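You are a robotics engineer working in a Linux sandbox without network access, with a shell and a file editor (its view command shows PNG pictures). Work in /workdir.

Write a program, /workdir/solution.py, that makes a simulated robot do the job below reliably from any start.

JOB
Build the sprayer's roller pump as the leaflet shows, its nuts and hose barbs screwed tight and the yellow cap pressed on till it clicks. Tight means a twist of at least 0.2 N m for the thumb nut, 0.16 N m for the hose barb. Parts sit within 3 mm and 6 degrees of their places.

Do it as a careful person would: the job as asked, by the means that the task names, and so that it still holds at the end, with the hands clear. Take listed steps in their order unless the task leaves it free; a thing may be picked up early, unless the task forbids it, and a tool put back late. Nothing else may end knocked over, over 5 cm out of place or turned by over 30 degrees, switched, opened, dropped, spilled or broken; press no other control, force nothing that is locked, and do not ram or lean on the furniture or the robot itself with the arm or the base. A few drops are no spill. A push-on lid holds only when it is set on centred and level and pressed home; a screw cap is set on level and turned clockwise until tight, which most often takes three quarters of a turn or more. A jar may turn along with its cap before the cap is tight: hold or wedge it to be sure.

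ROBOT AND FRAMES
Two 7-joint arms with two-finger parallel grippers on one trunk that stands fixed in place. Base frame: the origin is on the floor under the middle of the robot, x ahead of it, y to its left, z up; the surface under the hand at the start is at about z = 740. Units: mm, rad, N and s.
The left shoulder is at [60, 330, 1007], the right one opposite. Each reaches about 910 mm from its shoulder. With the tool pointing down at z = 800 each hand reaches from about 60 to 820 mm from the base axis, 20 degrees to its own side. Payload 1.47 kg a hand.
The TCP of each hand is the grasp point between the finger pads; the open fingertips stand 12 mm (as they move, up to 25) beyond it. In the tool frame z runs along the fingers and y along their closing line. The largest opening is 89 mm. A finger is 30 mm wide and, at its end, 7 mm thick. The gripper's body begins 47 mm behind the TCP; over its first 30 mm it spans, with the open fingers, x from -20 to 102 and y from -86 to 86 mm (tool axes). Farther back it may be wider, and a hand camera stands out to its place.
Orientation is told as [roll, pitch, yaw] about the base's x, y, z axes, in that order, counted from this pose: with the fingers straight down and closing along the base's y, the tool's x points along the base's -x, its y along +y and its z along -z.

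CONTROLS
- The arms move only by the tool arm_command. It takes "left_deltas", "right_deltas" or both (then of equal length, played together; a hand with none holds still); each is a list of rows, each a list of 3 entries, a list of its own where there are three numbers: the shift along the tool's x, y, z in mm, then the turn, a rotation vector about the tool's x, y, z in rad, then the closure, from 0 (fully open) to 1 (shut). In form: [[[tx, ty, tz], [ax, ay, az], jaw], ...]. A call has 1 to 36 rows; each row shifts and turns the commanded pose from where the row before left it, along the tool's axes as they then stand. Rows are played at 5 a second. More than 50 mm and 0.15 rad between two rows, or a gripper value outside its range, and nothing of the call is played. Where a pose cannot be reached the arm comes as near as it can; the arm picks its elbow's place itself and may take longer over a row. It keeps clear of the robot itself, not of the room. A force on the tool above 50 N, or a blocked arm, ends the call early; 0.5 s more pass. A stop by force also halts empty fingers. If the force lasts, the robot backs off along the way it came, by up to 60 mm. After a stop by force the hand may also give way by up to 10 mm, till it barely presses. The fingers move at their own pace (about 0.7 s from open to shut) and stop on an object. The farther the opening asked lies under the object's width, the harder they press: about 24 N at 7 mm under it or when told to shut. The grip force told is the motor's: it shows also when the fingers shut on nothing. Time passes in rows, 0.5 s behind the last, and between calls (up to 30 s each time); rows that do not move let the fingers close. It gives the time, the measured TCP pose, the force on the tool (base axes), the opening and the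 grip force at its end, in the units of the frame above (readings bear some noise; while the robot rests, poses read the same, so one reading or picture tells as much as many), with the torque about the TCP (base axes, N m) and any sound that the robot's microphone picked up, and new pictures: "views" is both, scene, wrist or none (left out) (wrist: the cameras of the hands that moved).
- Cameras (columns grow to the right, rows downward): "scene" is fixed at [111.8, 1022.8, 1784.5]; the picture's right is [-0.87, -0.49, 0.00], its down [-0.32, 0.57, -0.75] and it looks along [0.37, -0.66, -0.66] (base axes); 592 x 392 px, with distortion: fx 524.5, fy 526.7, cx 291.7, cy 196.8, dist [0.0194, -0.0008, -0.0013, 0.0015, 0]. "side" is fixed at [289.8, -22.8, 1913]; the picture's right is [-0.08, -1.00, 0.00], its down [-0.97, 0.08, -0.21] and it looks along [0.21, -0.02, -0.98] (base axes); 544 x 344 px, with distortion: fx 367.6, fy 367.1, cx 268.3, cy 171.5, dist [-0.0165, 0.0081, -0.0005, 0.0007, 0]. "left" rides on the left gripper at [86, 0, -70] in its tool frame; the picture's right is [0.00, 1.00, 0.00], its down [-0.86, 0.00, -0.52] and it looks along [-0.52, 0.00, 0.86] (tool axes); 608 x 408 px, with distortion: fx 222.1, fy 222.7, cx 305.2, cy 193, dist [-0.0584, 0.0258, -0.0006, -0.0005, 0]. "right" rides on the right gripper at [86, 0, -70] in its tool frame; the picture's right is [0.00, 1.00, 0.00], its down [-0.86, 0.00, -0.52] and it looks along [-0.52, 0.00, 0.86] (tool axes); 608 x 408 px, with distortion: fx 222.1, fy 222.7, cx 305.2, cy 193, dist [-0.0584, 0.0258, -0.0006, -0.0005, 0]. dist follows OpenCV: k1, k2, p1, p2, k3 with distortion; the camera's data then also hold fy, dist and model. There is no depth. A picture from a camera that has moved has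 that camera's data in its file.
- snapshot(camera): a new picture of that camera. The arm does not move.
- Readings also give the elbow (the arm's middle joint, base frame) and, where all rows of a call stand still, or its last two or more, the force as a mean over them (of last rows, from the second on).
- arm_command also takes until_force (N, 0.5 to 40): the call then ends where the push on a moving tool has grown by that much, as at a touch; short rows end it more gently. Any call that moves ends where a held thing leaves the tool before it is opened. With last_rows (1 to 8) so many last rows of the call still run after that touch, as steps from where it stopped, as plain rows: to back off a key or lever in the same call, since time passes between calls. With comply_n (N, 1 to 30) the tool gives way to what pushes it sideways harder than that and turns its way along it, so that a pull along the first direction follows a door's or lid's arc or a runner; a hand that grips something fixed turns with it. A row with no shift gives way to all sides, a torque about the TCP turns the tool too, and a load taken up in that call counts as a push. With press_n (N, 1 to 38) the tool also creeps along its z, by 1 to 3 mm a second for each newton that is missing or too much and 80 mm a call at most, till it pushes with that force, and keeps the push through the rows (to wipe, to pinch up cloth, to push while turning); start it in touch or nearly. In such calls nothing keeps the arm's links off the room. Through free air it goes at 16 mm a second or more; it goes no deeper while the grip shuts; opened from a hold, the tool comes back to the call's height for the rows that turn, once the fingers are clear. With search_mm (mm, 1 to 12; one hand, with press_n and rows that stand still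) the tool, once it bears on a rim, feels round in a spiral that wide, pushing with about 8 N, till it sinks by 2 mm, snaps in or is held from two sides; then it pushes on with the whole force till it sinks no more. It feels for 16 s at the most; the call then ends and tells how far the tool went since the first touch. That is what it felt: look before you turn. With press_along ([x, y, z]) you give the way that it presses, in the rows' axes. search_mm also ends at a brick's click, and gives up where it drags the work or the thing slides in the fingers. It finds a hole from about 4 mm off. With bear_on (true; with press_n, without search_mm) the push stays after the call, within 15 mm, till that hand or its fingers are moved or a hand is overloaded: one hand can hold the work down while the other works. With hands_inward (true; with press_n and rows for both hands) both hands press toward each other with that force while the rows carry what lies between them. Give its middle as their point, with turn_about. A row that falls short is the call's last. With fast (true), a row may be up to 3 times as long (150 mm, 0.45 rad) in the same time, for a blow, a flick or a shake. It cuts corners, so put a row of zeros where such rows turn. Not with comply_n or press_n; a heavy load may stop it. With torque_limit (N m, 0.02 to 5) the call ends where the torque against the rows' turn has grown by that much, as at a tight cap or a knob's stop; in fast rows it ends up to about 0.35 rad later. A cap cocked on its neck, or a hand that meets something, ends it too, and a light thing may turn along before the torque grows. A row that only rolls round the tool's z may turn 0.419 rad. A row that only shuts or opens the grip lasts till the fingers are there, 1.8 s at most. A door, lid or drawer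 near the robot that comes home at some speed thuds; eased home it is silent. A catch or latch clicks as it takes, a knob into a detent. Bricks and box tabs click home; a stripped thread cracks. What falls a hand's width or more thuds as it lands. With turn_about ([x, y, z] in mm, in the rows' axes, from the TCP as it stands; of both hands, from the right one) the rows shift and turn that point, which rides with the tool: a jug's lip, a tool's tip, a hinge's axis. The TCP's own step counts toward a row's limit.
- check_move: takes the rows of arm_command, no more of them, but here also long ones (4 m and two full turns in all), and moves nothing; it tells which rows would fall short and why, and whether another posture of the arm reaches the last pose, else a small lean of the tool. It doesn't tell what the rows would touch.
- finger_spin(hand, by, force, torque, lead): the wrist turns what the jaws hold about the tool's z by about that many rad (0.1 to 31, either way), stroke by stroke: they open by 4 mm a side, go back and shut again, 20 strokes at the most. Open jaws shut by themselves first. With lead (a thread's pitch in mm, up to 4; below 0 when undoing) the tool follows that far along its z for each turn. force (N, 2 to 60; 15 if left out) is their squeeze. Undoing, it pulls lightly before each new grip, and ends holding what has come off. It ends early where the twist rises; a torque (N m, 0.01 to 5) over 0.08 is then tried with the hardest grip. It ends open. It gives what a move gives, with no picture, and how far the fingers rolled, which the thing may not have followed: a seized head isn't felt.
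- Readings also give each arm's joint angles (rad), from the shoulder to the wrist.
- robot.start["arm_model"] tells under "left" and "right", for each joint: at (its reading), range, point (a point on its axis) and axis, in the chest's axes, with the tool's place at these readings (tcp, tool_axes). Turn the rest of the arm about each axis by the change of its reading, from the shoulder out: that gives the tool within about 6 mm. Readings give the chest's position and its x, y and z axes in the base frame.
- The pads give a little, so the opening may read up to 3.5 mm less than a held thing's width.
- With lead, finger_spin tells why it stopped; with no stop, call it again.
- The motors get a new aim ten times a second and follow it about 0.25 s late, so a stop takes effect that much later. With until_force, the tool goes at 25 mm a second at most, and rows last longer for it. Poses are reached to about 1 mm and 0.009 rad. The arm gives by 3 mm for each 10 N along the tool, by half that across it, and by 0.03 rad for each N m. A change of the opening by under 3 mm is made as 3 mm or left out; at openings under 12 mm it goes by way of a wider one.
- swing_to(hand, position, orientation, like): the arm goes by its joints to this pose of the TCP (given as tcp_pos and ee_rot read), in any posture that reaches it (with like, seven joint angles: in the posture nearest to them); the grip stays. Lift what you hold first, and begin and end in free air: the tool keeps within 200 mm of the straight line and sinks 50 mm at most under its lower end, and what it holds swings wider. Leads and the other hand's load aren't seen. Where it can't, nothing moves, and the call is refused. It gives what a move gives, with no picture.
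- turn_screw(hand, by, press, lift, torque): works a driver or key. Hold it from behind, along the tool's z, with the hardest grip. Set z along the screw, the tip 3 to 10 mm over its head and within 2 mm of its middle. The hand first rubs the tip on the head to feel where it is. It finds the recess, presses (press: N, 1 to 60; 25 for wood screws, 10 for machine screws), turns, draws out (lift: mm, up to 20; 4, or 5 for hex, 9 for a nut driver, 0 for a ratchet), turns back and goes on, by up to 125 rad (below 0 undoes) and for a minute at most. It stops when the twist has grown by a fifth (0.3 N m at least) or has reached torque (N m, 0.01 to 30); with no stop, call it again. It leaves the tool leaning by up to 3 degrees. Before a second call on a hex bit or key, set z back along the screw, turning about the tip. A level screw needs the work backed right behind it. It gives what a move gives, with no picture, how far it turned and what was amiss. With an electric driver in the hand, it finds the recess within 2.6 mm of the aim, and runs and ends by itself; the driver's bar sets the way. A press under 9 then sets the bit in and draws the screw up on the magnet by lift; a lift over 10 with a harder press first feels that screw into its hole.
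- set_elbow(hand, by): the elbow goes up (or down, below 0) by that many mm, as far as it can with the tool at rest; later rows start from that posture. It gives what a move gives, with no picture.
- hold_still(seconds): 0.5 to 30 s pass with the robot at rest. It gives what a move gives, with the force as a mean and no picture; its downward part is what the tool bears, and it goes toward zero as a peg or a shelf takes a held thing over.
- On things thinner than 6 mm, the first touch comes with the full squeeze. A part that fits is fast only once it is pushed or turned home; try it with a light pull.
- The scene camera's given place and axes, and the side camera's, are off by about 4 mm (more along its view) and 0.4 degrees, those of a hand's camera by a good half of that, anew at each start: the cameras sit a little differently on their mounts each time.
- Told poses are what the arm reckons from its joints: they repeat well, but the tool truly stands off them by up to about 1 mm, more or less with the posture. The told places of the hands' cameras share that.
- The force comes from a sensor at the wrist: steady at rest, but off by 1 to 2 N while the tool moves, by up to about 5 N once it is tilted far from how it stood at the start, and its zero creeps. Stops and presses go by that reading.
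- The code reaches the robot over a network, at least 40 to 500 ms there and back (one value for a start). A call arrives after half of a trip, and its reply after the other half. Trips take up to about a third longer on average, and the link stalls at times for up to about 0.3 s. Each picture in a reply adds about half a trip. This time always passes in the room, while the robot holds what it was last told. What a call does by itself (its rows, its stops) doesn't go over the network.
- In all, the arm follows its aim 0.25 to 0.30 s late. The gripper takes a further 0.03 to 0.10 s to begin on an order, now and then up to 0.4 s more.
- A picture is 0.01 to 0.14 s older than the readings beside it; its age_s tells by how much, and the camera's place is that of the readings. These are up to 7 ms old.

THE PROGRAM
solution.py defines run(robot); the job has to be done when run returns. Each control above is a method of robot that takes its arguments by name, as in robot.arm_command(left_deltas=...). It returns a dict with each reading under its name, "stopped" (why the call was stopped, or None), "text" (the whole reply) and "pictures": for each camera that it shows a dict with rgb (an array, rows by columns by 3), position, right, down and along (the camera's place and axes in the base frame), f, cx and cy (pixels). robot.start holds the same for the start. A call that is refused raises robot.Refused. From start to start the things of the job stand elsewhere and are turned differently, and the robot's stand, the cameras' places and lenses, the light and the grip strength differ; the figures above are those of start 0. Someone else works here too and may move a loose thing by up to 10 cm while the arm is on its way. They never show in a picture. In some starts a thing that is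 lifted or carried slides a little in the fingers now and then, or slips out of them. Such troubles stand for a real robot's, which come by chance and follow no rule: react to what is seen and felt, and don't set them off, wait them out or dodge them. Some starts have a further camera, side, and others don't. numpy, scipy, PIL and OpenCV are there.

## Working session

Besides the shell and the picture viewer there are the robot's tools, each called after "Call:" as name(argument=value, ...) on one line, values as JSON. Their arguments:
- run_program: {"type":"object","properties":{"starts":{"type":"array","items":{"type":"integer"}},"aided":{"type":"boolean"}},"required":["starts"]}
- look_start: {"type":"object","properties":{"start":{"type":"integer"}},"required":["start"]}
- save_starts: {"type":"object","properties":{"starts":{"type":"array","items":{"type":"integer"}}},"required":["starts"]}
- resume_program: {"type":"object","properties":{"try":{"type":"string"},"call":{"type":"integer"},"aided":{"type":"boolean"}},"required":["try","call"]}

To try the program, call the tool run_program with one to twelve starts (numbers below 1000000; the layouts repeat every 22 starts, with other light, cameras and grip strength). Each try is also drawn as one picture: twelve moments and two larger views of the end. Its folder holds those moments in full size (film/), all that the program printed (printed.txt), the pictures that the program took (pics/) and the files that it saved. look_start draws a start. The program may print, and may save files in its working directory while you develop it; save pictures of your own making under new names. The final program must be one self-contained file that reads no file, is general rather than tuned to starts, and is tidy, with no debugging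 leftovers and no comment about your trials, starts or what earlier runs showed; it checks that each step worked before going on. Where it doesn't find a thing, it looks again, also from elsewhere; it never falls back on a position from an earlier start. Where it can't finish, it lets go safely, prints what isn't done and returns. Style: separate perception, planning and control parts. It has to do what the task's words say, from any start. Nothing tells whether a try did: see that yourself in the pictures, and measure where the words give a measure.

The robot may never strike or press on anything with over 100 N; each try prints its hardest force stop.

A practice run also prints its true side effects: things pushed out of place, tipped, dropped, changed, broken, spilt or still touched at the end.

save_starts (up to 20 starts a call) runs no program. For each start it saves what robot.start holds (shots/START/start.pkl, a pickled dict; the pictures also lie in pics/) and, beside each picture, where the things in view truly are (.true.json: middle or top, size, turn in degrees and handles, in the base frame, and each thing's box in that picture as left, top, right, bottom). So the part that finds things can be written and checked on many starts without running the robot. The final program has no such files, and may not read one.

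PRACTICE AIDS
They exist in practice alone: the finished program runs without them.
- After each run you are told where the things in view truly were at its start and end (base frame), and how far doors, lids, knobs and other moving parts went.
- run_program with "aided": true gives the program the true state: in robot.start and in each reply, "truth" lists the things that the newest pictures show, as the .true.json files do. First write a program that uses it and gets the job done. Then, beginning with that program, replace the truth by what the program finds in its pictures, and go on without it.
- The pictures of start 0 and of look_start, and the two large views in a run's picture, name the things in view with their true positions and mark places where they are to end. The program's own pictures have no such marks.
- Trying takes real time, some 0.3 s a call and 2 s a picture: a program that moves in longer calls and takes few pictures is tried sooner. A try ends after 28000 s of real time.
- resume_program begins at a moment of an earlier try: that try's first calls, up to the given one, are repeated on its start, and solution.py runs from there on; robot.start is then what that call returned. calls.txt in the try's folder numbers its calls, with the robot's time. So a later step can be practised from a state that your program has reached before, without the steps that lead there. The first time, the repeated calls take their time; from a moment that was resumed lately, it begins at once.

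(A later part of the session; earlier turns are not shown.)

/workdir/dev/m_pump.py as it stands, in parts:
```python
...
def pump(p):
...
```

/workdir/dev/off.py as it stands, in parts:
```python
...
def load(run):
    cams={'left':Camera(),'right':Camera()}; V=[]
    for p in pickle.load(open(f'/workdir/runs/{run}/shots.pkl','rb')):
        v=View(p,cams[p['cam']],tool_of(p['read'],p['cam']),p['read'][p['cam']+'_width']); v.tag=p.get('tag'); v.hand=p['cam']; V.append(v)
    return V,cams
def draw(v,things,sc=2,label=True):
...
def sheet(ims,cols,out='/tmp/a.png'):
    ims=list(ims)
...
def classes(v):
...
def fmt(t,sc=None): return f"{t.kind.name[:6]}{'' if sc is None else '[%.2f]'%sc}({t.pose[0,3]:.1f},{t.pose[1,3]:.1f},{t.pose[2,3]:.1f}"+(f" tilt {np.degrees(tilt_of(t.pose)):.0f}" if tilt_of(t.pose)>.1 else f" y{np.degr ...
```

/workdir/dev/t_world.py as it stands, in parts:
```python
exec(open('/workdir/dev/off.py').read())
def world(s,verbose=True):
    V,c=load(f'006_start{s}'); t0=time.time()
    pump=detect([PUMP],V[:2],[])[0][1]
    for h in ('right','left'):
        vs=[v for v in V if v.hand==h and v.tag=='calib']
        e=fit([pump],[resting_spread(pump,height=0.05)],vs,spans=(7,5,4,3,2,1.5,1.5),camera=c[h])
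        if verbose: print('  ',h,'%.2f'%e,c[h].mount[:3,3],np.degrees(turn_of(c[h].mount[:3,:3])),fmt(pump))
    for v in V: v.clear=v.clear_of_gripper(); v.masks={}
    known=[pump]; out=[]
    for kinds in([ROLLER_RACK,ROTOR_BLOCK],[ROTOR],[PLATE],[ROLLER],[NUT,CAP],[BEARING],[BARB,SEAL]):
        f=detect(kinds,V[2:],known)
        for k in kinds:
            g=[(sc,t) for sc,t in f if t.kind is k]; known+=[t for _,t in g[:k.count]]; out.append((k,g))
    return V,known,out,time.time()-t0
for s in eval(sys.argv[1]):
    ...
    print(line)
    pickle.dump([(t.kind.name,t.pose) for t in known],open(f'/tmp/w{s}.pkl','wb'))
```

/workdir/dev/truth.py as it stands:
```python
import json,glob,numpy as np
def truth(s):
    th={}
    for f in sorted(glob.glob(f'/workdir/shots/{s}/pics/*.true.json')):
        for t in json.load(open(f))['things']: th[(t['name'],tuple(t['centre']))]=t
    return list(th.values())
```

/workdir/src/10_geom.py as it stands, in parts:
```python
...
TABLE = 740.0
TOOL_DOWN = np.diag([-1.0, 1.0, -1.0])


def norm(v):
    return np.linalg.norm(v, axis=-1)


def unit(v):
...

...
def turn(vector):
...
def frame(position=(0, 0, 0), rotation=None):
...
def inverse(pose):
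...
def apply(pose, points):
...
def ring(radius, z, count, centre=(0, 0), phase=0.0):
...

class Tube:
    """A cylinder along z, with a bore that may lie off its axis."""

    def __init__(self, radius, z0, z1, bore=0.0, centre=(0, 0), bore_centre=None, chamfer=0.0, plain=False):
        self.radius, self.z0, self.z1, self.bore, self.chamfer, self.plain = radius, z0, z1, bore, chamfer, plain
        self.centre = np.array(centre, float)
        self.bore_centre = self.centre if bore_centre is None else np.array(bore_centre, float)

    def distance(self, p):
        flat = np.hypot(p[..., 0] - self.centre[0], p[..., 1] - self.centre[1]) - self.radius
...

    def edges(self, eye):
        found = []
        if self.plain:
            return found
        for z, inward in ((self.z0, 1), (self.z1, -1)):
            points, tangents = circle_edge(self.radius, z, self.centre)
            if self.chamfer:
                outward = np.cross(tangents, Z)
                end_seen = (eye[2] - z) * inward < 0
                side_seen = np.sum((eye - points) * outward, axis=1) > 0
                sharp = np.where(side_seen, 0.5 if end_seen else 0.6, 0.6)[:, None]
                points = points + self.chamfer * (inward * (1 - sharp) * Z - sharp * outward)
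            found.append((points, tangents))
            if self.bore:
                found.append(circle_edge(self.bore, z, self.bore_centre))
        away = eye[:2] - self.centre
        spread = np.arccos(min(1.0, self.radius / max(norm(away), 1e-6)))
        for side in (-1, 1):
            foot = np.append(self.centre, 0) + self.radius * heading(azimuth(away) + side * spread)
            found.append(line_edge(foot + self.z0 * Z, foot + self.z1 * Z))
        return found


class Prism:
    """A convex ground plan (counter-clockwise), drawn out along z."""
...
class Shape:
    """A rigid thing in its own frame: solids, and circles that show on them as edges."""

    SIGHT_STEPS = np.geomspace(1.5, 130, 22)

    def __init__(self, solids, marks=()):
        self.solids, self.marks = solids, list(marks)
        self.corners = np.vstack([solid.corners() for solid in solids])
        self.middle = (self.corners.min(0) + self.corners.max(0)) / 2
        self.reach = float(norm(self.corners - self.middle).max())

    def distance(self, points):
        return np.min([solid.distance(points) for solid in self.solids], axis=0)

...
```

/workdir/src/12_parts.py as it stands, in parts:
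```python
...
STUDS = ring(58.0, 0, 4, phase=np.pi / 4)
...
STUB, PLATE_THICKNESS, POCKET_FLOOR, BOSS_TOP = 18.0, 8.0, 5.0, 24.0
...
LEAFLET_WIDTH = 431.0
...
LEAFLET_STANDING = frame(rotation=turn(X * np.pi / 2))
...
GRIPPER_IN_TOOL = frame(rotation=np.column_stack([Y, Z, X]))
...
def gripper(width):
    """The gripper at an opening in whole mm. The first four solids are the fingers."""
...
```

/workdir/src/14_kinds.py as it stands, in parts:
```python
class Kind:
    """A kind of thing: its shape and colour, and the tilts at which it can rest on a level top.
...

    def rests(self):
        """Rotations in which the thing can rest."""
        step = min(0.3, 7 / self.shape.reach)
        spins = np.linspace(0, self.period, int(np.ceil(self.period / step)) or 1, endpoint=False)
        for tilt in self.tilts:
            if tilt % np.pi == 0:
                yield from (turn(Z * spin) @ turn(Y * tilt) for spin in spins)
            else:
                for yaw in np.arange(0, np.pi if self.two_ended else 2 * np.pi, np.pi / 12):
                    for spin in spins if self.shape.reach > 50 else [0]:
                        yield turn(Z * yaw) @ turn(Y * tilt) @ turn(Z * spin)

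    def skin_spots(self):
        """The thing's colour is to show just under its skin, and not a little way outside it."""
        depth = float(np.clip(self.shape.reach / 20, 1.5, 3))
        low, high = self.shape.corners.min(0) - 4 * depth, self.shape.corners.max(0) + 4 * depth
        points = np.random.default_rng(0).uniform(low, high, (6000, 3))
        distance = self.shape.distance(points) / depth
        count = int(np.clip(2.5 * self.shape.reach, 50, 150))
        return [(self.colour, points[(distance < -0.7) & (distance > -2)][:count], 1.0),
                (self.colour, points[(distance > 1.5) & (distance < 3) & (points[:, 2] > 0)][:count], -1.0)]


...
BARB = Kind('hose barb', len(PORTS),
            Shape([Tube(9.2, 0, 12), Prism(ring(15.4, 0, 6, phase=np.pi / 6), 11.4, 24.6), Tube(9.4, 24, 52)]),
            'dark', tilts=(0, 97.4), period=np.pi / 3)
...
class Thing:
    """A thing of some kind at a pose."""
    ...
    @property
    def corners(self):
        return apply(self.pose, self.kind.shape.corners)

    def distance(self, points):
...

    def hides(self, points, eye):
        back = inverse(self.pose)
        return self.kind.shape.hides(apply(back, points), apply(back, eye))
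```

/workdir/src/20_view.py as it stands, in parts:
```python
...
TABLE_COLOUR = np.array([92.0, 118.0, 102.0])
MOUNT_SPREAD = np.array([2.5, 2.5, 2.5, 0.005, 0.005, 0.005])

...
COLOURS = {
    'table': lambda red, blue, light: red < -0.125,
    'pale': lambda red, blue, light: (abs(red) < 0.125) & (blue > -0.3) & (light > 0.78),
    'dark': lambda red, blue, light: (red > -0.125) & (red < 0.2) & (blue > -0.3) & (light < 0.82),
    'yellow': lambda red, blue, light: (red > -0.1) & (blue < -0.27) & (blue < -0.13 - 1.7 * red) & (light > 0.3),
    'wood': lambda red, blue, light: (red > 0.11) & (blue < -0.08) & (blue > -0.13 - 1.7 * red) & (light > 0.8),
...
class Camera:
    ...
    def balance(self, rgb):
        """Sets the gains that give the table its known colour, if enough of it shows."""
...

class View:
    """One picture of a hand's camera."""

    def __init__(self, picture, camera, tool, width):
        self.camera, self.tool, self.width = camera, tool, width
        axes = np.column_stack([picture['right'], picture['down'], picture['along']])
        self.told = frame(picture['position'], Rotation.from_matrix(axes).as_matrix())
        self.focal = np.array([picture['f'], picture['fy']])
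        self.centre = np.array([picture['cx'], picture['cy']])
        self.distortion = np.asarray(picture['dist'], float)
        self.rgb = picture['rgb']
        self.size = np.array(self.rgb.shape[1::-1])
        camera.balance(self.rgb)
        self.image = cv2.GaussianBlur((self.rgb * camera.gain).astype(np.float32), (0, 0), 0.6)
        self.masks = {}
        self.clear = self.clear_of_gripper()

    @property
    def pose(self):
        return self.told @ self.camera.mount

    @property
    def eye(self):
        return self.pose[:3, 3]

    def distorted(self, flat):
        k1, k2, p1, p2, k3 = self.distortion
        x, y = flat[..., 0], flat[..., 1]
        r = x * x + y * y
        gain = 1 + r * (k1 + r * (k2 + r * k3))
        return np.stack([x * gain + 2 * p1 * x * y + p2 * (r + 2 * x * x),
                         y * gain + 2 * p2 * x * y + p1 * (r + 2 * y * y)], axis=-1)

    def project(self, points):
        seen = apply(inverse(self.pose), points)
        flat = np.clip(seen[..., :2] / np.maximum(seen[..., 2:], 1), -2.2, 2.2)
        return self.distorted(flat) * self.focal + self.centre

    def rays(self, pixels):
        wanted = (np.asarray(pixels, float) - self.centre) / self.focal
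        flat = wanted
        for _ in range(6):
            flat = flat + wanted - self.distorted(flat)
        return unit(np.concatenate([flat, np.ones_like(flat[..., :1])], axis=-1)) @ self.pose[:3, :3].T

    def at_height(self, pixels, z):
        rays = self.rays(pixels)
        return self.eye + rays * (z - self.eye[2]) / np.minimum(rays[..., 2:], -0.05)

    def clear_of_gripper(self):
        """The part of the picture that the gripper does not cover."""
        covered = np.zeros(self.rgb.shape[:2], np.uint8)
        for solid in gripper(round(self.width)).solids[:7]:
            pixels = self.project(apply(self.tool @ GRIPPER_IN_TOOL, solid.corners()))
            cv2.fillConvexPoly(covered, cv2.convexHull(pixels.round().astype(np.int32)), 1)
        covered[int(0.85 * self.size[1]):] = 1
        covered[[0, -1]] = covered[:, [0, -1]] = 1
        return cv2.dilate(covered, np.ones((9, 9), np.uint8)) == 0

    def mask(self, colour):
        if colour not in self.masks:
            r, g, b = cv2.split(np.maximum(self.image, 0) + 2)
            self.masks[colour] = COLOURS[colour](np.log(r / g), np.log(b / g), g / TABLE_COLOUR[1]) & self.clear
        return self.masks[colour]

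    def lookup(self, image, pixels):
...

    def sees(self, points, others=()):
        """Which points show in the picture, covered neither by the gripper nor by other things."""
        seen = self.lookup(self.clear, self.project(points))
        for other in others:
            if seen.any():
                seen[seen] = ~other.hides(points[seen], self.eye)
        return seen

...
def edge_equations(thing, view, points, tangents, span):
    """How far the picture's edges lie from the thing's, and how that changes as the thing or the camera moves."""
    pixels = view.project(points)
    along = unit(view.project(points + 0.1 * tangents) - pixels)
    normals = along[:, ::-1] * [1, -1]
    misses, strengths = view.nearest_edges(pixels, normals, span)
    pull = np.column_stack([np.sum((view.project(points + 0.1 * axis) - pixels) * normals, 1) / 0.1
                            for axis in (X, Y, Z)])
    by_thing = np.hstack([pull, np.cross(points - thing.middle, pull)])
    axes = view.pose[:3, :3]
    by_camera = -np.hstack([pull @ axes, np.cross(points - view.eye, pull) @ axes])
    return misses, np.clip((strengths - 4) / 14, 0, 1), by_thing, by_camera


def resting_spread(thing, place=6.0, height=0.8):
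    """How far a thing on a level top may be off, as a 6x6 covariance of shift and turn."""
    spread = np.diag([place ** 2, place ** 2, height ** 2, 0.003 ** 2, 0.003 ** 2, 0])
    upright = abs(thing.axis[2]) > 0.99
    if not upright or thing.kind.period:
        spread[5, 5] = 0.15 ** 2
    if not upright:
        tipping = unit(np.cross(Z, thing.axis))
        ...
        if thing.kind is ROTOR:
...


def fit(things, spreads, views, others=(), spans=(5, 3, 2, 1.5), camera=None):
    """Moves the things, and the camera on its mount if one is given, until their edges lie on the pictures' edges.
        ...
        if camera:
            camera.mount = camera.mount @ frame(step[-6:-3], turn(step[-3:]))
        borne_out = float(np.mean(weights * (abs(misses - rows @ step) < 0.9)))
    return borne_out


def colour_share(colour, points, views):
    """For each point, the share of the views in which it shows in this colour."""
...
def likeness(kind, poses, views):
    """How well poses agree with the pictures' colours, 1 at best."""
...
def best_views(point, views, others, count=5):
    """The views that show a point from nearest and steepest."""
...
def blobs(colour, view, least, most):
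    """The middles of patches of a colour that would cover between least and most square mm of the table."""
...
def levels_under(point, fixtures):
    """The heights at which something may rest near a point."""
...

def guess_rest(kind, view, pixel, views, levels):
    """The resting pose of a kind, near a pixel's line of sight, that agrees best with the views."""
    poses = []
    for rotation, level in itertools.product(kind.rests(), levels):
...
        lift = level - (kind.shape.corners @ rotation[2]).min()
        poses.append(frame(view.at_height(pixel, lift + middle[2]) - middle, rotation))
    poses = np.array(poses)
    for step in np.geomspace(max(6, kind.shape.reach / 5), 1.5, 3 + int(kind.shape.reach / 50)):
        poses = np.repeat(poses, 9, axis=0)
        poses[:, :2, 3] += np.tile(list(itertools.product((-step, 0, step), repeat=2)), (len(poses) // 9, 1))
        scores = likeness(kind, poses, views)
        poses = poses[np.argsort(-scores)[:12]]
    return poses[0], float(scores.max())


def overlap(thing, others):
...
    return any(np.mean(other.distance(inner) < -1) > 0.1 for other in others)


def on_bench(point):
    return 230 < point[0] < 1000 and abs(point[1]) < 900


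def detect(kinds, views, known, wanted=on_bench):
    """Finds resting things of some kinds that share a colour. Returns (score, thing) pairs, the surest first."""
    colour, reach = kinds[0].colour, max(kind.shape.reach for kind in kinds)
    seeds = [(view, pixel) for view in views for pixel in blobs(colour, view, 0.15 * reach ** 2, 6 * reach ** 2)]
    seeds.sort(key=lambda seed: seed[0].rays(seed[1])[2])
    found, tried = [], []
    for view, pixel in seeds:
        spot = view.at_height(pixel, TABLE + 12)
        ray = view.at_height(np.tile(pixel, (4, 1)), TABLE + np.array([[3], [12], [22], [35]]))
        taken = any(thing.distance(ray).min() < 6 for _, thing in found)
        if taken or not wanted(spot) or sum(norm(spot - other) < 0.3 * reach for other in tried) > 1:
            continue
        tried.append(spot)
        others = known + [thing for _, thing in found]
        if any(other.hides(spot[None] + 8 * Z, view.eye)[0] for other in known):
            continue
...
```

```bash
cd /workdir && python - <<'EOF'
p='src/20_view.py'; s=open(p).read()
a=s.index("class View:"); b=s.index("    def sees(")
s=s[:a]+'''class View:
    """One picture of a hand's camera, rid of its distortion."""

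    def __init__(self, picture, camera, tool, width):
        self.camera, self.tool, self.width = camera, tool, width
        axes = np.column_stack([picture['right'], picture['down'], picture['along']])
        self.told = frame(picture['position'], Rotation.from_matrix(axes).as_matrix())
        self.lens = np.array([[picture['f'], 0, picture['cx']], [0, picture['fy'], picture['cy']], [0, 0, 1]])
        self.size = picture['rgb'].shape[1::-1]
        camera.balance(picture['rgb'])
        source, _ = cv2.initUndistortRectifyMap(self.lens, np.asarray(picture['dist'], float), None, self.lens,
                                                self.size, cv2.CV_32FC2)
        image = cv2.remap((picture['rgb'] * camera.gain).astype(np.float32), source, None, cv2.INTER_CUBIC)
        self.image = cv2.GaussianBlur(image, (0, 0), 0.6)
        self.inside = ((source > 0) & (source < np.subtract(self.size, 1))).all(axis=2)
        self.remount()

    def remount(self):
        """Takes over the camera's place on its mount as now known."""
        self.pose = self.told @ self.camera.mount
        self.eye = self.pose[:3, 3]
        self.matrix = self.lens @ inverse(self.pose)[:3]
        covered = (~self.inside).astype(np.uint8)
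        for solid in gripper(round(self.width)).solids[:6]:
            pixels = self.project(apply(self.tool @ GRIPPER_IN_TOOL, solid.corners()))
            cv2.fillConvexPoly(covered, cv2.convexHull(pixels.round().astype(np.int32)), 1)
        covered[int(0.86 * self.size[1]):] = 1
        covered[0] = covered[:, 0] = covered[:, -1] = 1
        self.clear = cv2.dilate(covered, np.ones((7, 7), np.uint8)) == 0
        self.masks = {}

    def project(self, points):
        seen = points @ self.matrix[:, :3].T + self.matrix[:, 3]
        return seen[..., :2] / np.maximum(seen[..., 2:], 1)

    def places(self, points):
        """Where points fall in the flattened picture; points outside it fall on its border."""
        u, v, w = self.matrix[:, :3] @ points.reshape(-1, 3).T + self.matrix[:, 3:]
        w = np.maximum(w, 1)
        columns = np.minimum(np.maximum(u / w + 0.5, 0), self.size[0] - 1).astype(np.int32)
        rows = np.minimum(np.maximum(v / w + 0.5, 0), self.size[1] - 1).astype(np.int32)
        return (rows * self.size[0] + columns).reshape(points.shape[:-1])

    def rays(self, pixels):
        flat = (np.asarray(pixels, float) - self.lens[:2, 2]) / np.diag(self.lens)[:2]
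        return unit(np.concatenate([flat, np.ones_like(flat[..., :1])], axis=-1)) @ self.pose[:3, :3].T

    def at_height(self, pixels, z):
        rays = self.rays(pixels)
        return self.eye + rays * (z - self.eye[2]) / np.minimum(rays[..., 2:], -0.05)

    def mask(self, colour):
        if colour not in self.masks:
            r, g, b = cv2.split(np.maximum(self.image, 0) + 2)
            self.masks[colour] = COLOURS[colour](np.log(r / g), np.log(b / g), g / TABLE_COLOUR[1]) & self.clear
        return self.masks[colour]

'''+s[b:]
s=s.replace("seen = self.lookup(self.clear, self.project(points))","seen = self.clear.take(self.places(points))")
s=s.replace('''        pixels = view.project(points)
        hits = hits + view.lookup(view.mask(colour), pixels)
        counts = counts + view.lookup(view.clear, pixels)
''','''        places = view.places(points)
        hits, counts = hits + view.mask(colour).take(places), counts + view.clear.take(places)
''')
s=s.replace('''step[-3:]))
''','''step[-3:]))
            for view in views:
                view.remount()
''')
a=s.index("def guess_rest")
s=s[:a]+'''def guess_rest(kind, view, pixel, views, levels):
    """The resting thing of a kind, near a pixel's line of sight, that agrees best with the views; and its likeness."""
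    poses = []
    for rotation, level in itertools.product(kind.rests(), levels):
        middle = rotation @ kind.spots[0][1].mean(axis=0)
        lift = level - (kind.shape.corners @ rotation[2]).min()
        poses.append(frame(view.at_height(pixel, lift + middle[2]) - middle, rotation))
    poses = np.array(poses)
    for stage, step in enumerate(np.geomspace(max(6, kind.shape.reach / 5), 1.5, 3 + int(kind.shape.reach / 50))):
        poses = np.repeat(poses, 9, axis=0)
        poses[:, :2, 3] += np.tile(list(itertools.product((-step, 0, step), repeat=2)), (len(poses) // 9, 1))
        scores = likeness(kind, poses, views)
        poses = poses[np.argsort(-scores)[:max(60 >> stage, 8)]]
    return Thing(kind, poses[0]), float(scores.max())


def overlap(thing, others):
    inner = apply(thing.pose, thing.kind.spots[0][1])
    return any(np.mean(other.distance(inner) < -1) > 0.1 for other in others)


def on_bench(point):
    return 230 < point[0] < 1000 and abs(point[1]) < 900


def detect(kinds, views, known, wanted=on_bench, enough=None):
    """Finds resting things of some kinds that share a colour. Returns them with their scores, the surest first."""
    colour, reach = kinds[0].colour, max(kind.shape.reach for kind in kinds)
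    seeds = [(view, pixel) for view in views for pixel in blobs(colour, view, 0.15 * reach ** 2, 4 * reach ** 2)]
    seeds.sort(key=lambda seed: seed[0].rays(seed[1])[2])
    found, tried = [], []
    for view, pixel in seeds:
        spot = view.at_height(pixel, TABLE + 20)
        if not wanted(spot) or sum(norm(spot - other) < 0.5 * reach for other in tried) > 1:
            continue
        others = known + [thing for _, thing in found]
        if any(other.hides(spot[None] - 10 * unit(view.eye - spot), view.eye)[0]
               for other in others if other.kind.colour == colour or other.kind.height > 30):
            continue
        tried.append(spot)
        close = best_views(spot, views, known) or [view]
        candidates = []
        for kind in kinds:
            thing, score = guess_rest(kind, view, pixel, close[:4], levels_under(spot, known))
            if score > 0.3 and not overlap(thing, others):
                edges = fit([thing], [resting_spread(thing)], close, others)
                candidates.append((likeness(kind, thing.pose[None], close)[0] + edges, thing))
        if candidates and max(score for score, _ in candidates) > DOUBTFUL:
            found.append(max(candidates, key=lambda pair: pair[0]))
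        if sum(score > SURE for score, _ in found) == (enough or sum(kind.count for kind in kinds)):
            break
    return sorted(found, key=lambda pair: -pair[0])
'''
s=s.replace("MOUNT_SPREAD =","DOUBTFUL, SURE = 0.7, 1.15\nMOUNT_SPREAD =")
s=s.replace("height=0.8)","height=0.4)")
open(p,'w').write(s)
p='dev/off.py'; s=open(p).read()
s=s.replace("v.tag=p.get","v.rgb=np.clip(v.image,0,255).astype(np.uint8); v.tag=p.get")
open(p,'w').write(s)
p='dev/t_world.py'; s=open(p).read()
s=s.replace("        e=fit(","        pump.pose[2,3]=TABLE\n        e=fit(").replace("v.clear=v.clear_of_gripper(); v.masks={}","v.remount()")
s=s.replace("    pickle.dump([(t.kind.name,t.pose) for t in known],open(f'/tmp/w{s}.pkl','wb'))","    if len(sys.argv)>2: sheet([draw(V[i],[t for k,g in out for _,t in g]+known[:1],1.5) for i in eval(sys.argv[2])],2)")
open(p,'w').write(s)
EOF
python -m cProfile -o /tmp/prof dev/t_world.py "[3]" "[4,5,7,14,15,17]" && python -c "
import pstats; pstats.Stats('/tmp/prof').sort_stats('cumtime').print_stats(16)" | tail -18 | cut -c1-150
```

```text
   right 0.83 [ 1.37  1.39 -2.2 ] [-0.25 -0.02 -0.06] pump b(600.2,49.1,740.0 y-0.5)
   left 0.87 [-0.29  0.16  1.24] [-0.04  0.01  0.  ] pump b(599.5,48.5,740.0 y0.1)
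3 37s rack:1 1.35/0.00 e0.0 | block:1 1.20/0.00 e0.0 | rotor:1 0.75/0.00 e22.3 | end p:1 1.02/0.00 e1.2 | rolle:8 1.01/0.82 e2.0 | thumb:4 1.38/0.00 e1.8 | cap:1 1.40/0.00 e0.0 | beari:1 1.39/0.77 e1.6 | hose :2 0.89/0.80 e0.0 | seal:1 1.54/0.00 e1.2 | 
    421/1    0.006    0.000   41.167   41.167 {built-in method builtins.exec}
        1    0.000    0.000   41.167   41.167 dev/t_world.py:1(<module>)
        1    0.001    0.001   37.500   37.500 dev/t_world.py:2(world)
        8    0.019    0.002   34.809    4.351 /workdir/src/20_view.py:287(detect)
      454    0.333    0.001   15.891    0.035 /workdir/src/20_view.py:262(guess_rest)
      148    0.239    0.002   14.997    0.101 /workdir/src/20_view.py:176(fit)
     1616    2.752    0.002   12.739    0.008 /workdir/src/20_view.py:224(likeness)
     2646    0.157    0.000   12.393    0.005 /workdir/src/20_view.py:137(outline)
    36840    1.336    0.000   10.122    0.000 /workdir/src/10_geom.py:215(hides)
     3328    1.326    0.000    9.785    0.003 /workdir/src/20_view.py:215(colour_share)
    15198    0.112    0.000    7.784    0.001 /workdir/src/10_geom.py:208(distance)
    24268    6.812    0.000    7.295    0.000 /workdir/src/20_view.py:76(places)
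    11794    0.194    0.000    7.106    0.001 /workdir/src/20_view.py:98(sees)
    34194    0.081    0.000    6.728    0.000 /workdir/src/14_kinds.py:92(hides)
    73642    3.043    0.000    5.881    0.000 /workdir/src/10_geom.py:110(distance)
      326    0.016    0.000    3.656    0.011 /workdir/src/20_view.py:233(best_views)
```

View /tmp/a.png

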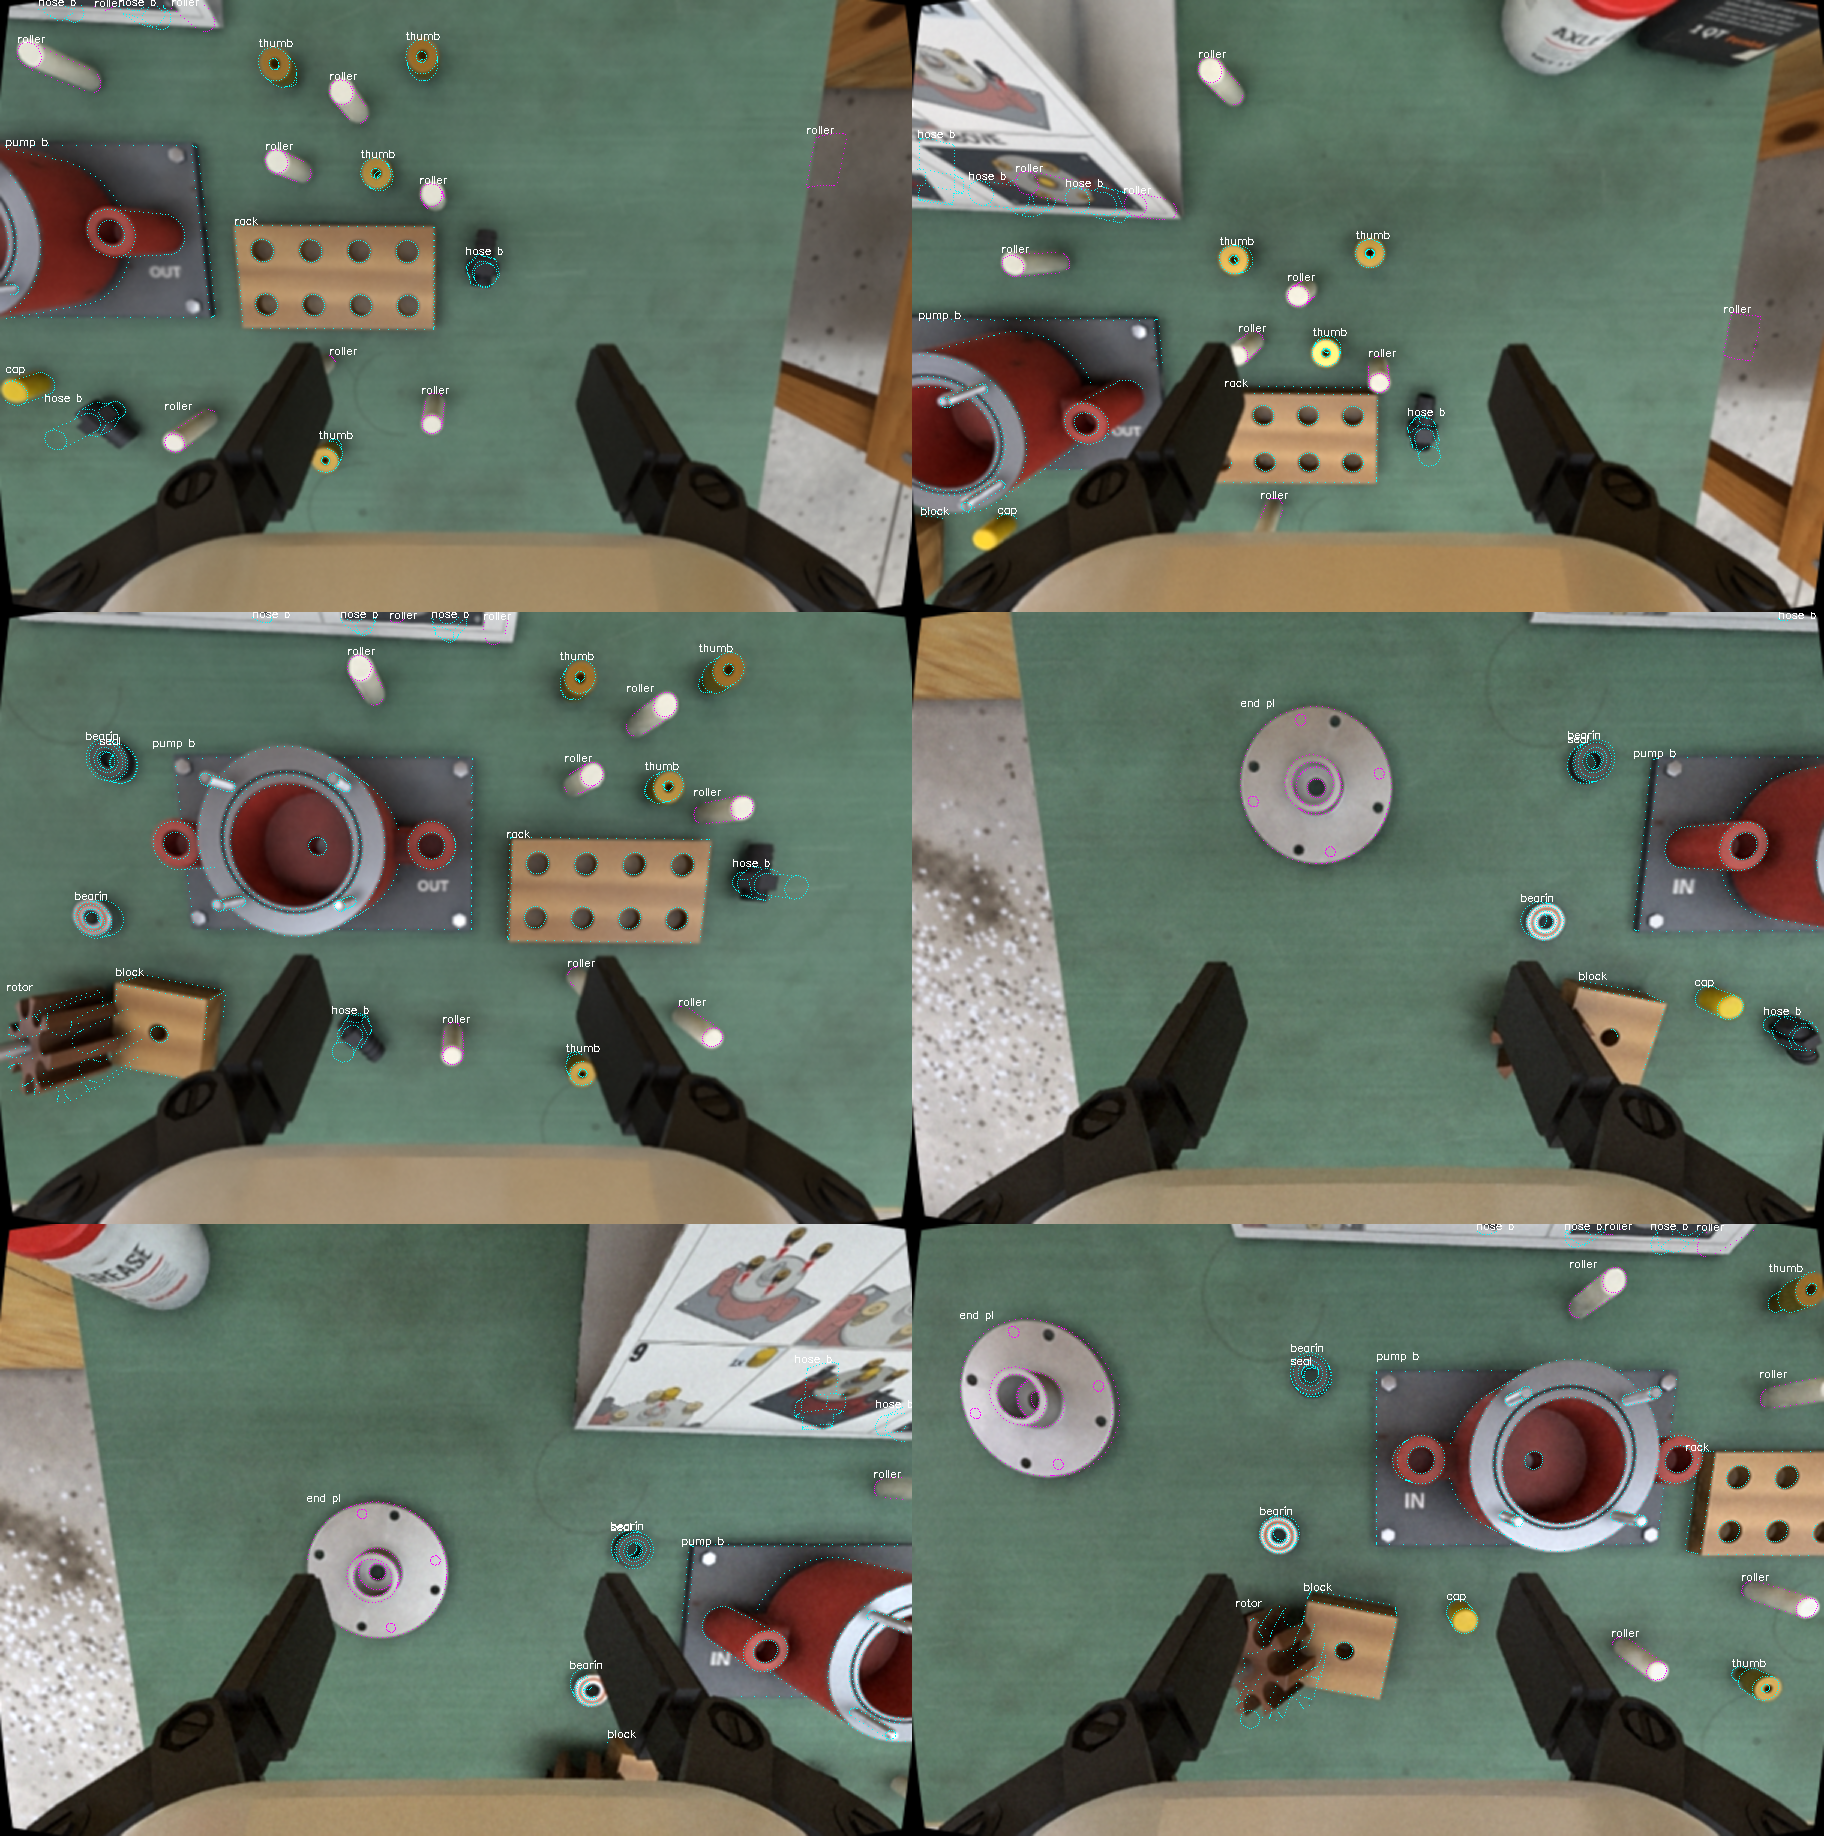

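```bash
cd /workdir && python - <<'EOF'
p='src/10_geom.py'; s=open(p).read()
s=s.replace('''class Tube:
''','''def between_planes(starts, ways, normals, offsets):
    """The stretch of each ray that lies within a set of planes, apart from its very start."""
    rates = ways @ normals.T
    rates[rates == 0] = 1e-9
    lengths = (offsets - SKIN - starts @ normals.T) / rates
    return np.where(rates < 0, lengths, 1.5).max(axis=1), np.where(rates > 0, lengths, 1e6).min(axis=1)


def within_circle(starts, ways, centre, radius):
    """The stretch of each ray that lies over a circle of the ground plan; empty if it passes by."""
    starts, ways = starts[:, :2] - centre, ways[:, :2]
    speed = np.sum(ways ** 2, axis=1) + 1e-12
    nearest = -np.sum(starts * ways, axis=1) / speed
    half = np.sqrt(np.maximum(nearest ** 2 - (np.sum(starts ** 2, axis=1) - radius ** 2) / speed, 0))
    return nearest - half, nearest + half


class Tube:
''')
s=s.replace('''    def corners(self):
        return np.vstack([ring(self.radius''','''    def stretch(self, starts, ways):
        enter, leave = between_planes(starts, ways, np.array([Z, -Z]), np.array([self.z1, -self.z0]))
        near, far = within_circle(starts, ways, self.centre, self.radius - SKIN)
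        return np.maximum(np.maximum(enter, near), 1.5), np.minimum(leave, far)

    def blocks(self, starts, ways):
        enter, leave = self.stretch(starts, ways)
        near, far = within_circle(starts, ways, self.bore_centre, self.bore + SKIN) if self.bore else (1e6, 1e6)
        return (enter < leave) & ((enter < near) | (leave > far))

    def corners(self):
        return np.vstack([ring(self.radius''')
s=s.replace('''    def corners(self):
        return np.vstack([np.column_stack([self.plan''','''    def blocks(self, starts, ways):
        normals = np.vstack([np.pad(self.normals, ((0, 0), (0, 1))), Z, -Z])
        enter, leave = between_planes(starts, ways, normals, np.append(self.offsets, [self.z1, -self.z0]))
        return enter < leave

    def corners(self):
        return np.vstack([np.column_stack([self.plan''')
s=s.replace('''    def edges(self, eye):
        mouth''','''    def blocks(self, starts, ways):
        enter, leave = self.stretch(starts, ways)
        hit = enter < leave
        lengths = np.linspace(enter[hit], leave[hit], 14, axis=1)[:, 1:-1, None]
        hit[hit] = (self.distance(starts[hit, None] + ways[hit, None] * lengths) < -SKIN).any(axis=1)
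        return hit

    def edges(self, eye):
        mouth''')
s=s.replace('''    SIGHT_STEPS = np.geomspace(1.5, 130, 22)

''','')
a=s.index("    def hides(self")
s=s[:a]+'''    def hides(self, points, eye):
        """Which points (in the shape's frame) lie behind or in this shape, seen from the eye."""
        ways = unit(eye - points)
        ahead = np.maximum(np.sum((self.middle - points) * ways, axis=1), 0)
        near = norm(points + ways * ahead[:, None] - self.middle) < self.reach
        if near.any():
            near[near] = np.any([solid.blocks(points[near], ways[near]) for solid in self.solids], axis=0)
        return near
'''
s=s.replace("TOOL_DOWN = np","SKIN = 0.25\nTOOL_DOWN = np")
s=s.replace('''def norm(v):
    return np.linalg.norm(v, axis=-1)''','''def norm(v):
    return np.sqrt(np.square(v).sum(axis=-1))''')
open(p,'w').write(s)

p='src/14_kinds.py'; s=open(p).read()
s=s.replace("TENT =","""PLATE.spots.append(('pale', STUDS + 0.7 * PLATE_THICKNESS * Z, -0.4))
TENT =""")
open(p,'w').write(s)
p='src/20_view.py'; s=open(p).read()
s+='''

class Bench:
    """The table top as far as the views show it, with the leaflet and whatever else stands about on it."""

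    PITCH, CORNER = 5.0, np.array([150.0, -950.0])

    def __init__(self, views, known):
        cells = np.moveaxis(np.indices((190, 400)), 0, -1) * self.PITCH + self.CORNER
        points = np.dstack([cells, np.full(cells.shape[:2], TABLE)])
        bare = np.any([view.mask('table').take(view.places(points)) for view in views], axis=0)
        labels, _ = ndimage.label(ndimage.binary_opening(bare, iterations=2))
        top = cells[labels == 1 + np.bincount(labels.ravel())[1:].argmax()]
        self.top = Prism(cv2.convexHull(top.astype(np.float32))[:, 0], -1e4, 1e4)
        unexplained = ~bare & (self.top.distance(points) < 0)
        for thing in known:
            unexplained &= thing.distance(points + 3 * Z) > 25
        labels, count = ndimage.label(ndimage.binary_opening(unexplained, np.ones((9, 9))))
        self.patches = [cells[labels == 1 + k] for k in range(count)]

    def holds(self, points, margin=10):
        return self.top.distance(np.asarray(points)) < -margin

    def leaflet(self):
        """The widest patch, set on its near edge."""
        patch = max(self.patches, key=lambda cells: np.ptp(cells[:, 1]), default=None)
        if patch is None or np.ptp(patch[:, 1]) < 0.7 * LEAFLET_WIDTH:
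            return None
        front = np.array([(patch[patch[:, 1] == y, 0].min(), y) for y in np.unique(patch[:, 1])])
        middle = front[len(front) // 4:-len(front) // 4]
        slope, offset = np.polyfit(middle[:, 1], middle[:, 0], 1)
        foot = front[abs(front[:, 0] - offset - slope * front[:, 1]) < 10]
        y = (foot[:, 1].min() + foot[:, 1].max()) / 2
        place = [offset + slope * y - self.PITCH / 2, y, TABLE]
        return Thing(TENT, frame(place, turn(-Z * np.arctan(slope))) @ LEAFLET_STANDING)

    def clutter(self, known):
        """Columns that cover the patches which no known thing explains."""
        columns = []
        for patch in self.patches:
            points = np.column_stack([patch, np.full(len(patch), TABLE + 20)])
            if all(np.median(thing.distance(points)) > 25 for thing in known):
                plan = cv2.convexHull(patch.astype(np.float32))[:, 0]
                columns.append(Thing(Kind('clutter', 1, Shape([Prism(plan, 0, 200)]), 'pale'), frame(TABLE * Z)))
        return columns
'''
open(p,'w').write(s)
p='dev/t_world.py'; s=open(p).read()
s=s.replace("known=[pump]; out=[]","bench=Bench(V[2:],[pump]); lf=bench.leaflet(); known=[pump,lf]; out=[]")
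s=s.replace("detect(kinds,V[2:],known)","detect(kinds,V[2:],known,lambda p: bench.holds(p) and lf.distance(p)>5)")
s=s.replace("    return V,","    cl=bench.clutter(known); known+=cl\n    if verbose: print('   leaflet',lf.pose[:3,3],'clutter',[(c.corners.min(0)[:2].tolist(),c.corners.max(0)[:2].tolist()) for c in cl])\n    return V,")
s=s.replace("known[:1]","known[:2]")
open(p,'w').write(s)
EOF
python dev/t_world.py "[3]"
cat > /tmp/t.py <<'EOF'
exec(open('/workdir/dev/t_world.py').read().split('for s in eval')[0])
V,c=load('006_start3')
v=V[4]; px=np.array([486,258])/1.5; spot=v.at_height(px,760); close=best_views(spot,V[2:],[])
for tl in (0,97.4):
    BARB.tilts=np.radians([tl]); t,sc=guess_rest(BARB,v,px,close[:4],[740]); print(fmt(t,sc),[(colour_share(c,apply(t.pose,p),close)**(1 if w>0 else 3)).mean() for c,p,w in BARB.spots])
ims=[]
for v in close[:4]:
    u=v.project(spot).astype(int); 
    if u.min()<40: continue
    f=lambda im,k=1: cv2.resize(im[(u[1]-40)*k:(u[1]+40)*k,(u[0]-40)*k:(u[0]+40)*k],(400,400),interpolation=cv2.INTER_NEAREST)
    ims+=[f(draw(v,[t],5),5),f(classes(v))]
sheet(ims,4)
EOF
python /tmp/t.py
```

```text
   right 0.84 [ 1.37  1.37 -2.2 ] [-0.25 -0.02 -0.06] pump b(600.2,49.1,740.0 y-0.5)
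   left 0.87 [-0.28  0.15  1.24] [-0.04  0.01  0.  ] pump b(599.5,48.5,740.0 y0.1)
   leaflet [792.38  90.   740.  ] clutter [([210.0, -560.0], [255.0, -515.0]), ([210.0, 630.0], [255.0, 680.0]), ([900.0, 630.0], [980.0, 700.0]), ([910.0, -515.0], [995.0, -410.0])]
3 16s rack:1 1.35/0.00 e0.0 | block:1 1.21/0.00 e0.0 | rotor:1 0.75/0.00 e22.2 | end p:1 1.23/0.00 e1.2 | rolle:8 1.41/0.00 e2.0 | thumb:4 1.39/0.00 e1.8 | cap:1 1.40/0.00 e0.0 | beari:1 1.38/0.79 e1.6 | hose :2 0.89/0.76 e0.0 | seal:1 1.54/0.00 e1.2 | 
hose b[0.70](571.5,-341.7,740.0 y-12.0) [np.float64(0.8167577887702855), np.float64(0.14840399787608774)]
hose b[0.61](557.0,-336.4,756.4 tilt 97) [np.float64(0.8890769186265153), np.float64(0.2851156889939443)]
```

View /tmp/a.png

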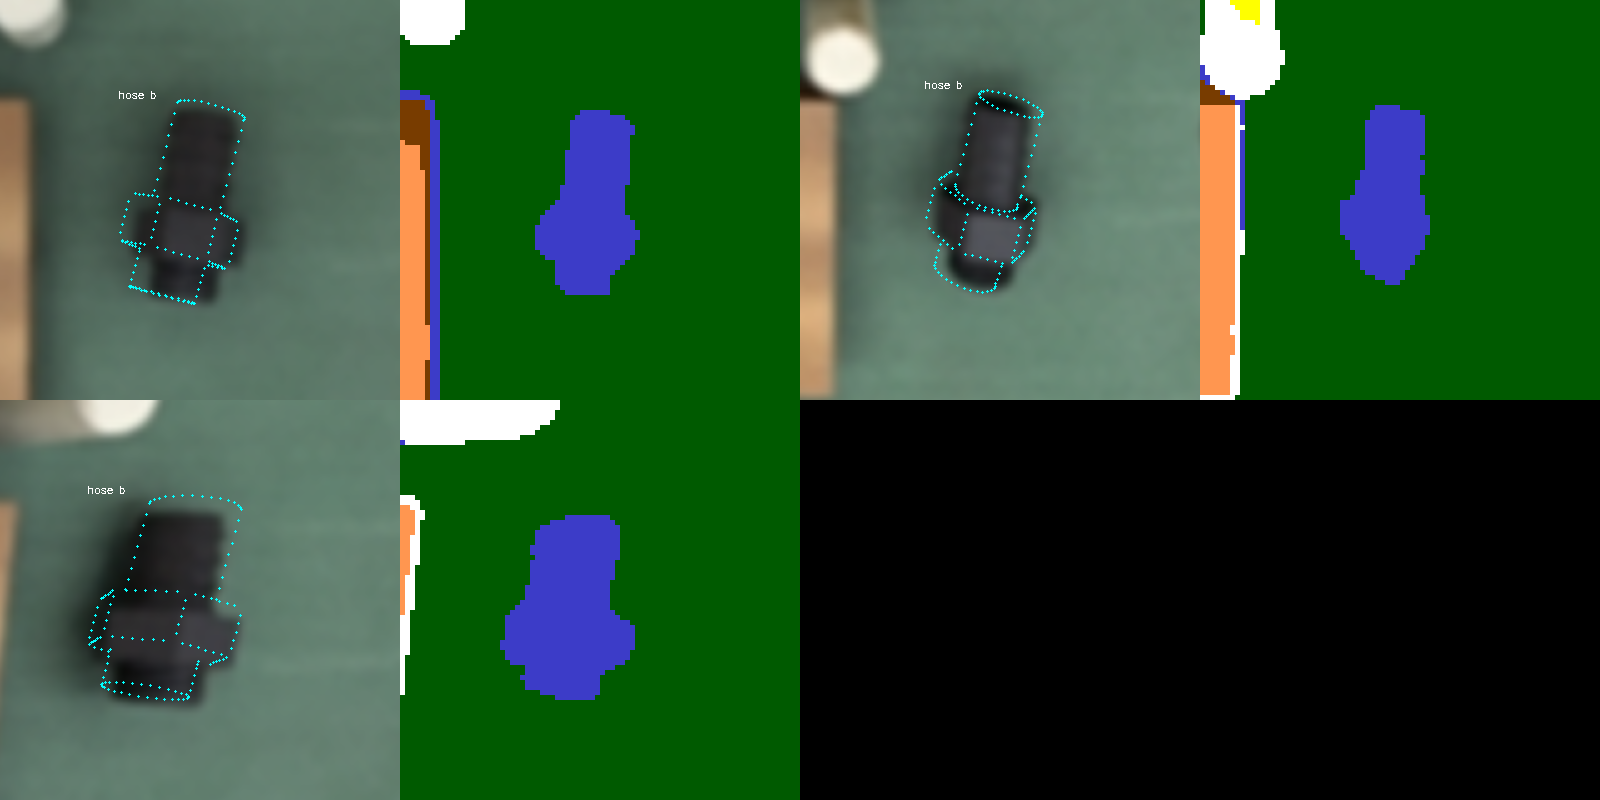

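```bash
cd /workdir && python - <<'EOF'
p='src/14_kinds.py'; s=open(p).read()
a=s.index("    def rests(self)"); b=s.index("    def skin_spots")
s=s[:a]+'''    def rests(self, tilt):
        """Rotations in which the thing can rest at a tilt."""
        step = min(0.3, 9 / self.shape.reach)
        spins = np.linspace(0, self.period, int(np.ceil(self.period / step)) or 1, endpoint=False)
        if tilt % np.pi == 0:
            return [turn(Z * spin) @ turn(Y * tilt) for spin in spins]
        yaws = np.arange(0, np.pi if self.two_ended else 2 * np.pi, np.pi / 12)
        return [turn(Z * yaw) @ turn(Y * tilt) @ turn(Z * spin)
                for yaw in yaws for spin in (spins if self.shape.reach > 50 else [0])]

'''+s[b:]
s=s.replace("[:count], 1.0)","[:count], 1.5)").replace("[:count], -1.0)","[:count], -0.6)")
open(p,'w').write(s)
p='src/20_view.py'; s=open(p).read()
s=s.replace("def guess_rest(kind, view","def guess_rest(kind, tilt, view").replace("kind.rests()","kind.rests(tilt)")
a=s.index("        candidates = []\n        for kind in kinds"); b=s.index("        if candidates and")
s=s[:a]+'''        guesses = [guess_rest(kind, tilt, view, pixel, close[:4], levels_under(spot, known))
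                   for kind in kinds for tilt in kind.tilts]
        candidates = []
        for thing, score in guesses:
            if score > max(0.2, max(score for _, score in guesses) - 0.2) and not overlap(thing, others):
                edges = fit([thing], [resting_spread(thing)], close, others)
                candidates.append((likeness(thing.kind, thing.pose[None], close)[0] + edges, thing))
'''+s[b:]
open(p,'w').write(s)
EOF
sed -i 's/def world(s,verbose=True)/def world(s,verbose=False)/' dev/t_world.py
python dev/t_world.py "[0,5,6,8,10]" > /tmp/o1 & python dev/t_world.py "[14,15,19,21,3]" "[12,13,17,7]"; wait; cat /tmp/o1
```

```text
14 7s rack:1 1.50/0.00 e0.0 | block:1 1.42/0.00 e0.0 | rotor:1 1.45/0.00 e1.0 | end p:1 1.40/0.00 e1.4 | rolle:8 1.21/0.00 e10.9 | thumb:4 1.54/0.00 e1.3 | cap:1 1.50/0.00 e0.0 | beari:1 1.31/0.71 e1.5 | hose :2 1.45/0.00 e0.0 | seal:1 1.41/0.00 e1.0 | 
15 20s rack:1 1.37/0.00 e0.0 | block:1 1.51/0.00 e0.0 | rotor:1 0.83/0.00 e8.5 | end p:1 1.41/0.00 e1.2 | rolle:8 1.35/0.00 e2.0 | thumb:4 1.35/0.00 e1.7 | cap:1 1.63/0.00 e0.0 | beari:1 1.54/0.00 e0.8 | hose :2 1.30/0.00 e0.0 | seal:1 1.53/0.00 e1.1 | 
19 7s rack:1 1.58/0.00 e0.0 | block:1 1.49/0.00 e0.0 | rotor:1 1.50/0.00 e0.6 | end p:1 1.34/0.00 e1.1 | rolle:8 1.20/0.00 e1.5 | thumb:4 1.63/0.00 e1.3 | cap:1 1.51/0.00 e0.0 | beari:1 1.42/0.00 e1.2 | hose :2 1.45/0.00 e0.0 | seal:1 1.51/0.00 e0.4 | 
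21 9s rack:1 1.55/0.00 e0.0 | block:1 1.55/0.00 e0.0 | rotor:1 1.40/0.00 e0.8 | end p:1 1.38/0.00 e1.8 | rolle:8 1.67/0.00 e1.4 | thumb:4 1.49/0.00 e1.1 | cap:1 1.54/0.00 e0.0 | beari:1 1.42/0.00 e1.0 | hose :2 1.53/0.00 e0.0 | seal:1 1.64/0.00 e0.7 | 
3 17s rack:1 1.42/0.00 e0.0 | block:1 1.18/0.00 e0.0 | rotor:1 0.84/0.00 e17.9 | end p:1 1.41/0.00 e1.2 | rolle:8 1.44/0.00 e2.0 | thumb:4 1.45/0.00 e1.8 | cap:1 1.48/0.00 e0.0 | beari:1 1.40/0.00 e1.6 | hose :2 1.29/0.00 e0.0 | seal:1 1.63/0.00 e1.2 | 
0 8s rack:1 1.51/0.00 e0.0 | block:1 1.62/0.00 e0.0 | rotor:1 1.44/0.00 e1.3 | end p:1 1.40/0.00 e1.5 | rolle:8 1.41/0.00 e1.8 | thumb:4 1.60/0.00 e2.1 | cap:1 1.58/0.00 e0.0 | beari:1 1.52/0.00 e0.7 | hose :2 1.39/0.00 e0.0 | seal:1 1.65/0.00 e1.0 | 
5 20s rack:1 1.57/0.00 e0.0 | block:1 1.36/0.00 e0.0 | rotor:1 0.84/0.00 e20.7 | end p:1 1.37/0.00 e1.5 | rolle:8 1.52/0.00 e1.2 | thumb:4 1.62/0.00 e1.3 | cap:1 1.53/0.00 e0.0 | beari:1 1.51/0.00 e1.3 | hose :2 1.40/0.00 e0.0 | seal:1 1.64/0.00 e1.4 | 
6 8s rack:1 1.58/0.00 e0.0 | block:1 1.56/0.00 e0.0 | rotor:1 1.51/0.00 e0.9 | end p:1 1.40/0.00 e1.1 | rolle:8 1.42/0.71 e0.6 | thumb:4 1.57/0.00 e1.1 | cap:1 1.66/0.00 e0.0 | beari:1 1.17/0.00 e0.6 | hose :2 1.36/0.00 e0.0 | seal:1 1.68/0.00 e1.2 | 
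8 6s rack:1 1.49/0.00 e0.0 | block:1 1.55/0.00 e0.0 | rotor:1 1.38/0.00 e1.0 | end p:1 1.42/0.00 e1.8 | rolle:8 1.29/0.74 e7.9 | thumb:4 1.49/0.00 e1.7 | cap:1 1.58/0.00 e0.0 | beari:1 1.19/0.00 e1.4 | hose :2 1.46/0.00 e0.0 | seal:1 1.35/0.00 e1.3 | 
10 22s rack:1 1.57/0.00 e0.0 | block:1 1.39/0.00 e0.0 | rotor:1 0.91/0.00 e4.8 | end p:1 1.38/0.00 e1.6 | rolle:8 1.31/0.00 e1.1 | thumb:4 1.64/0.00 e1.1 | cap:1 1.53/0.00 e0.0 | beari:1 1.48/0.00 e1.2 | hose :2 1.31/0.00 e0.0 | seal:1 1.48/0.00 e1.5 | 
```

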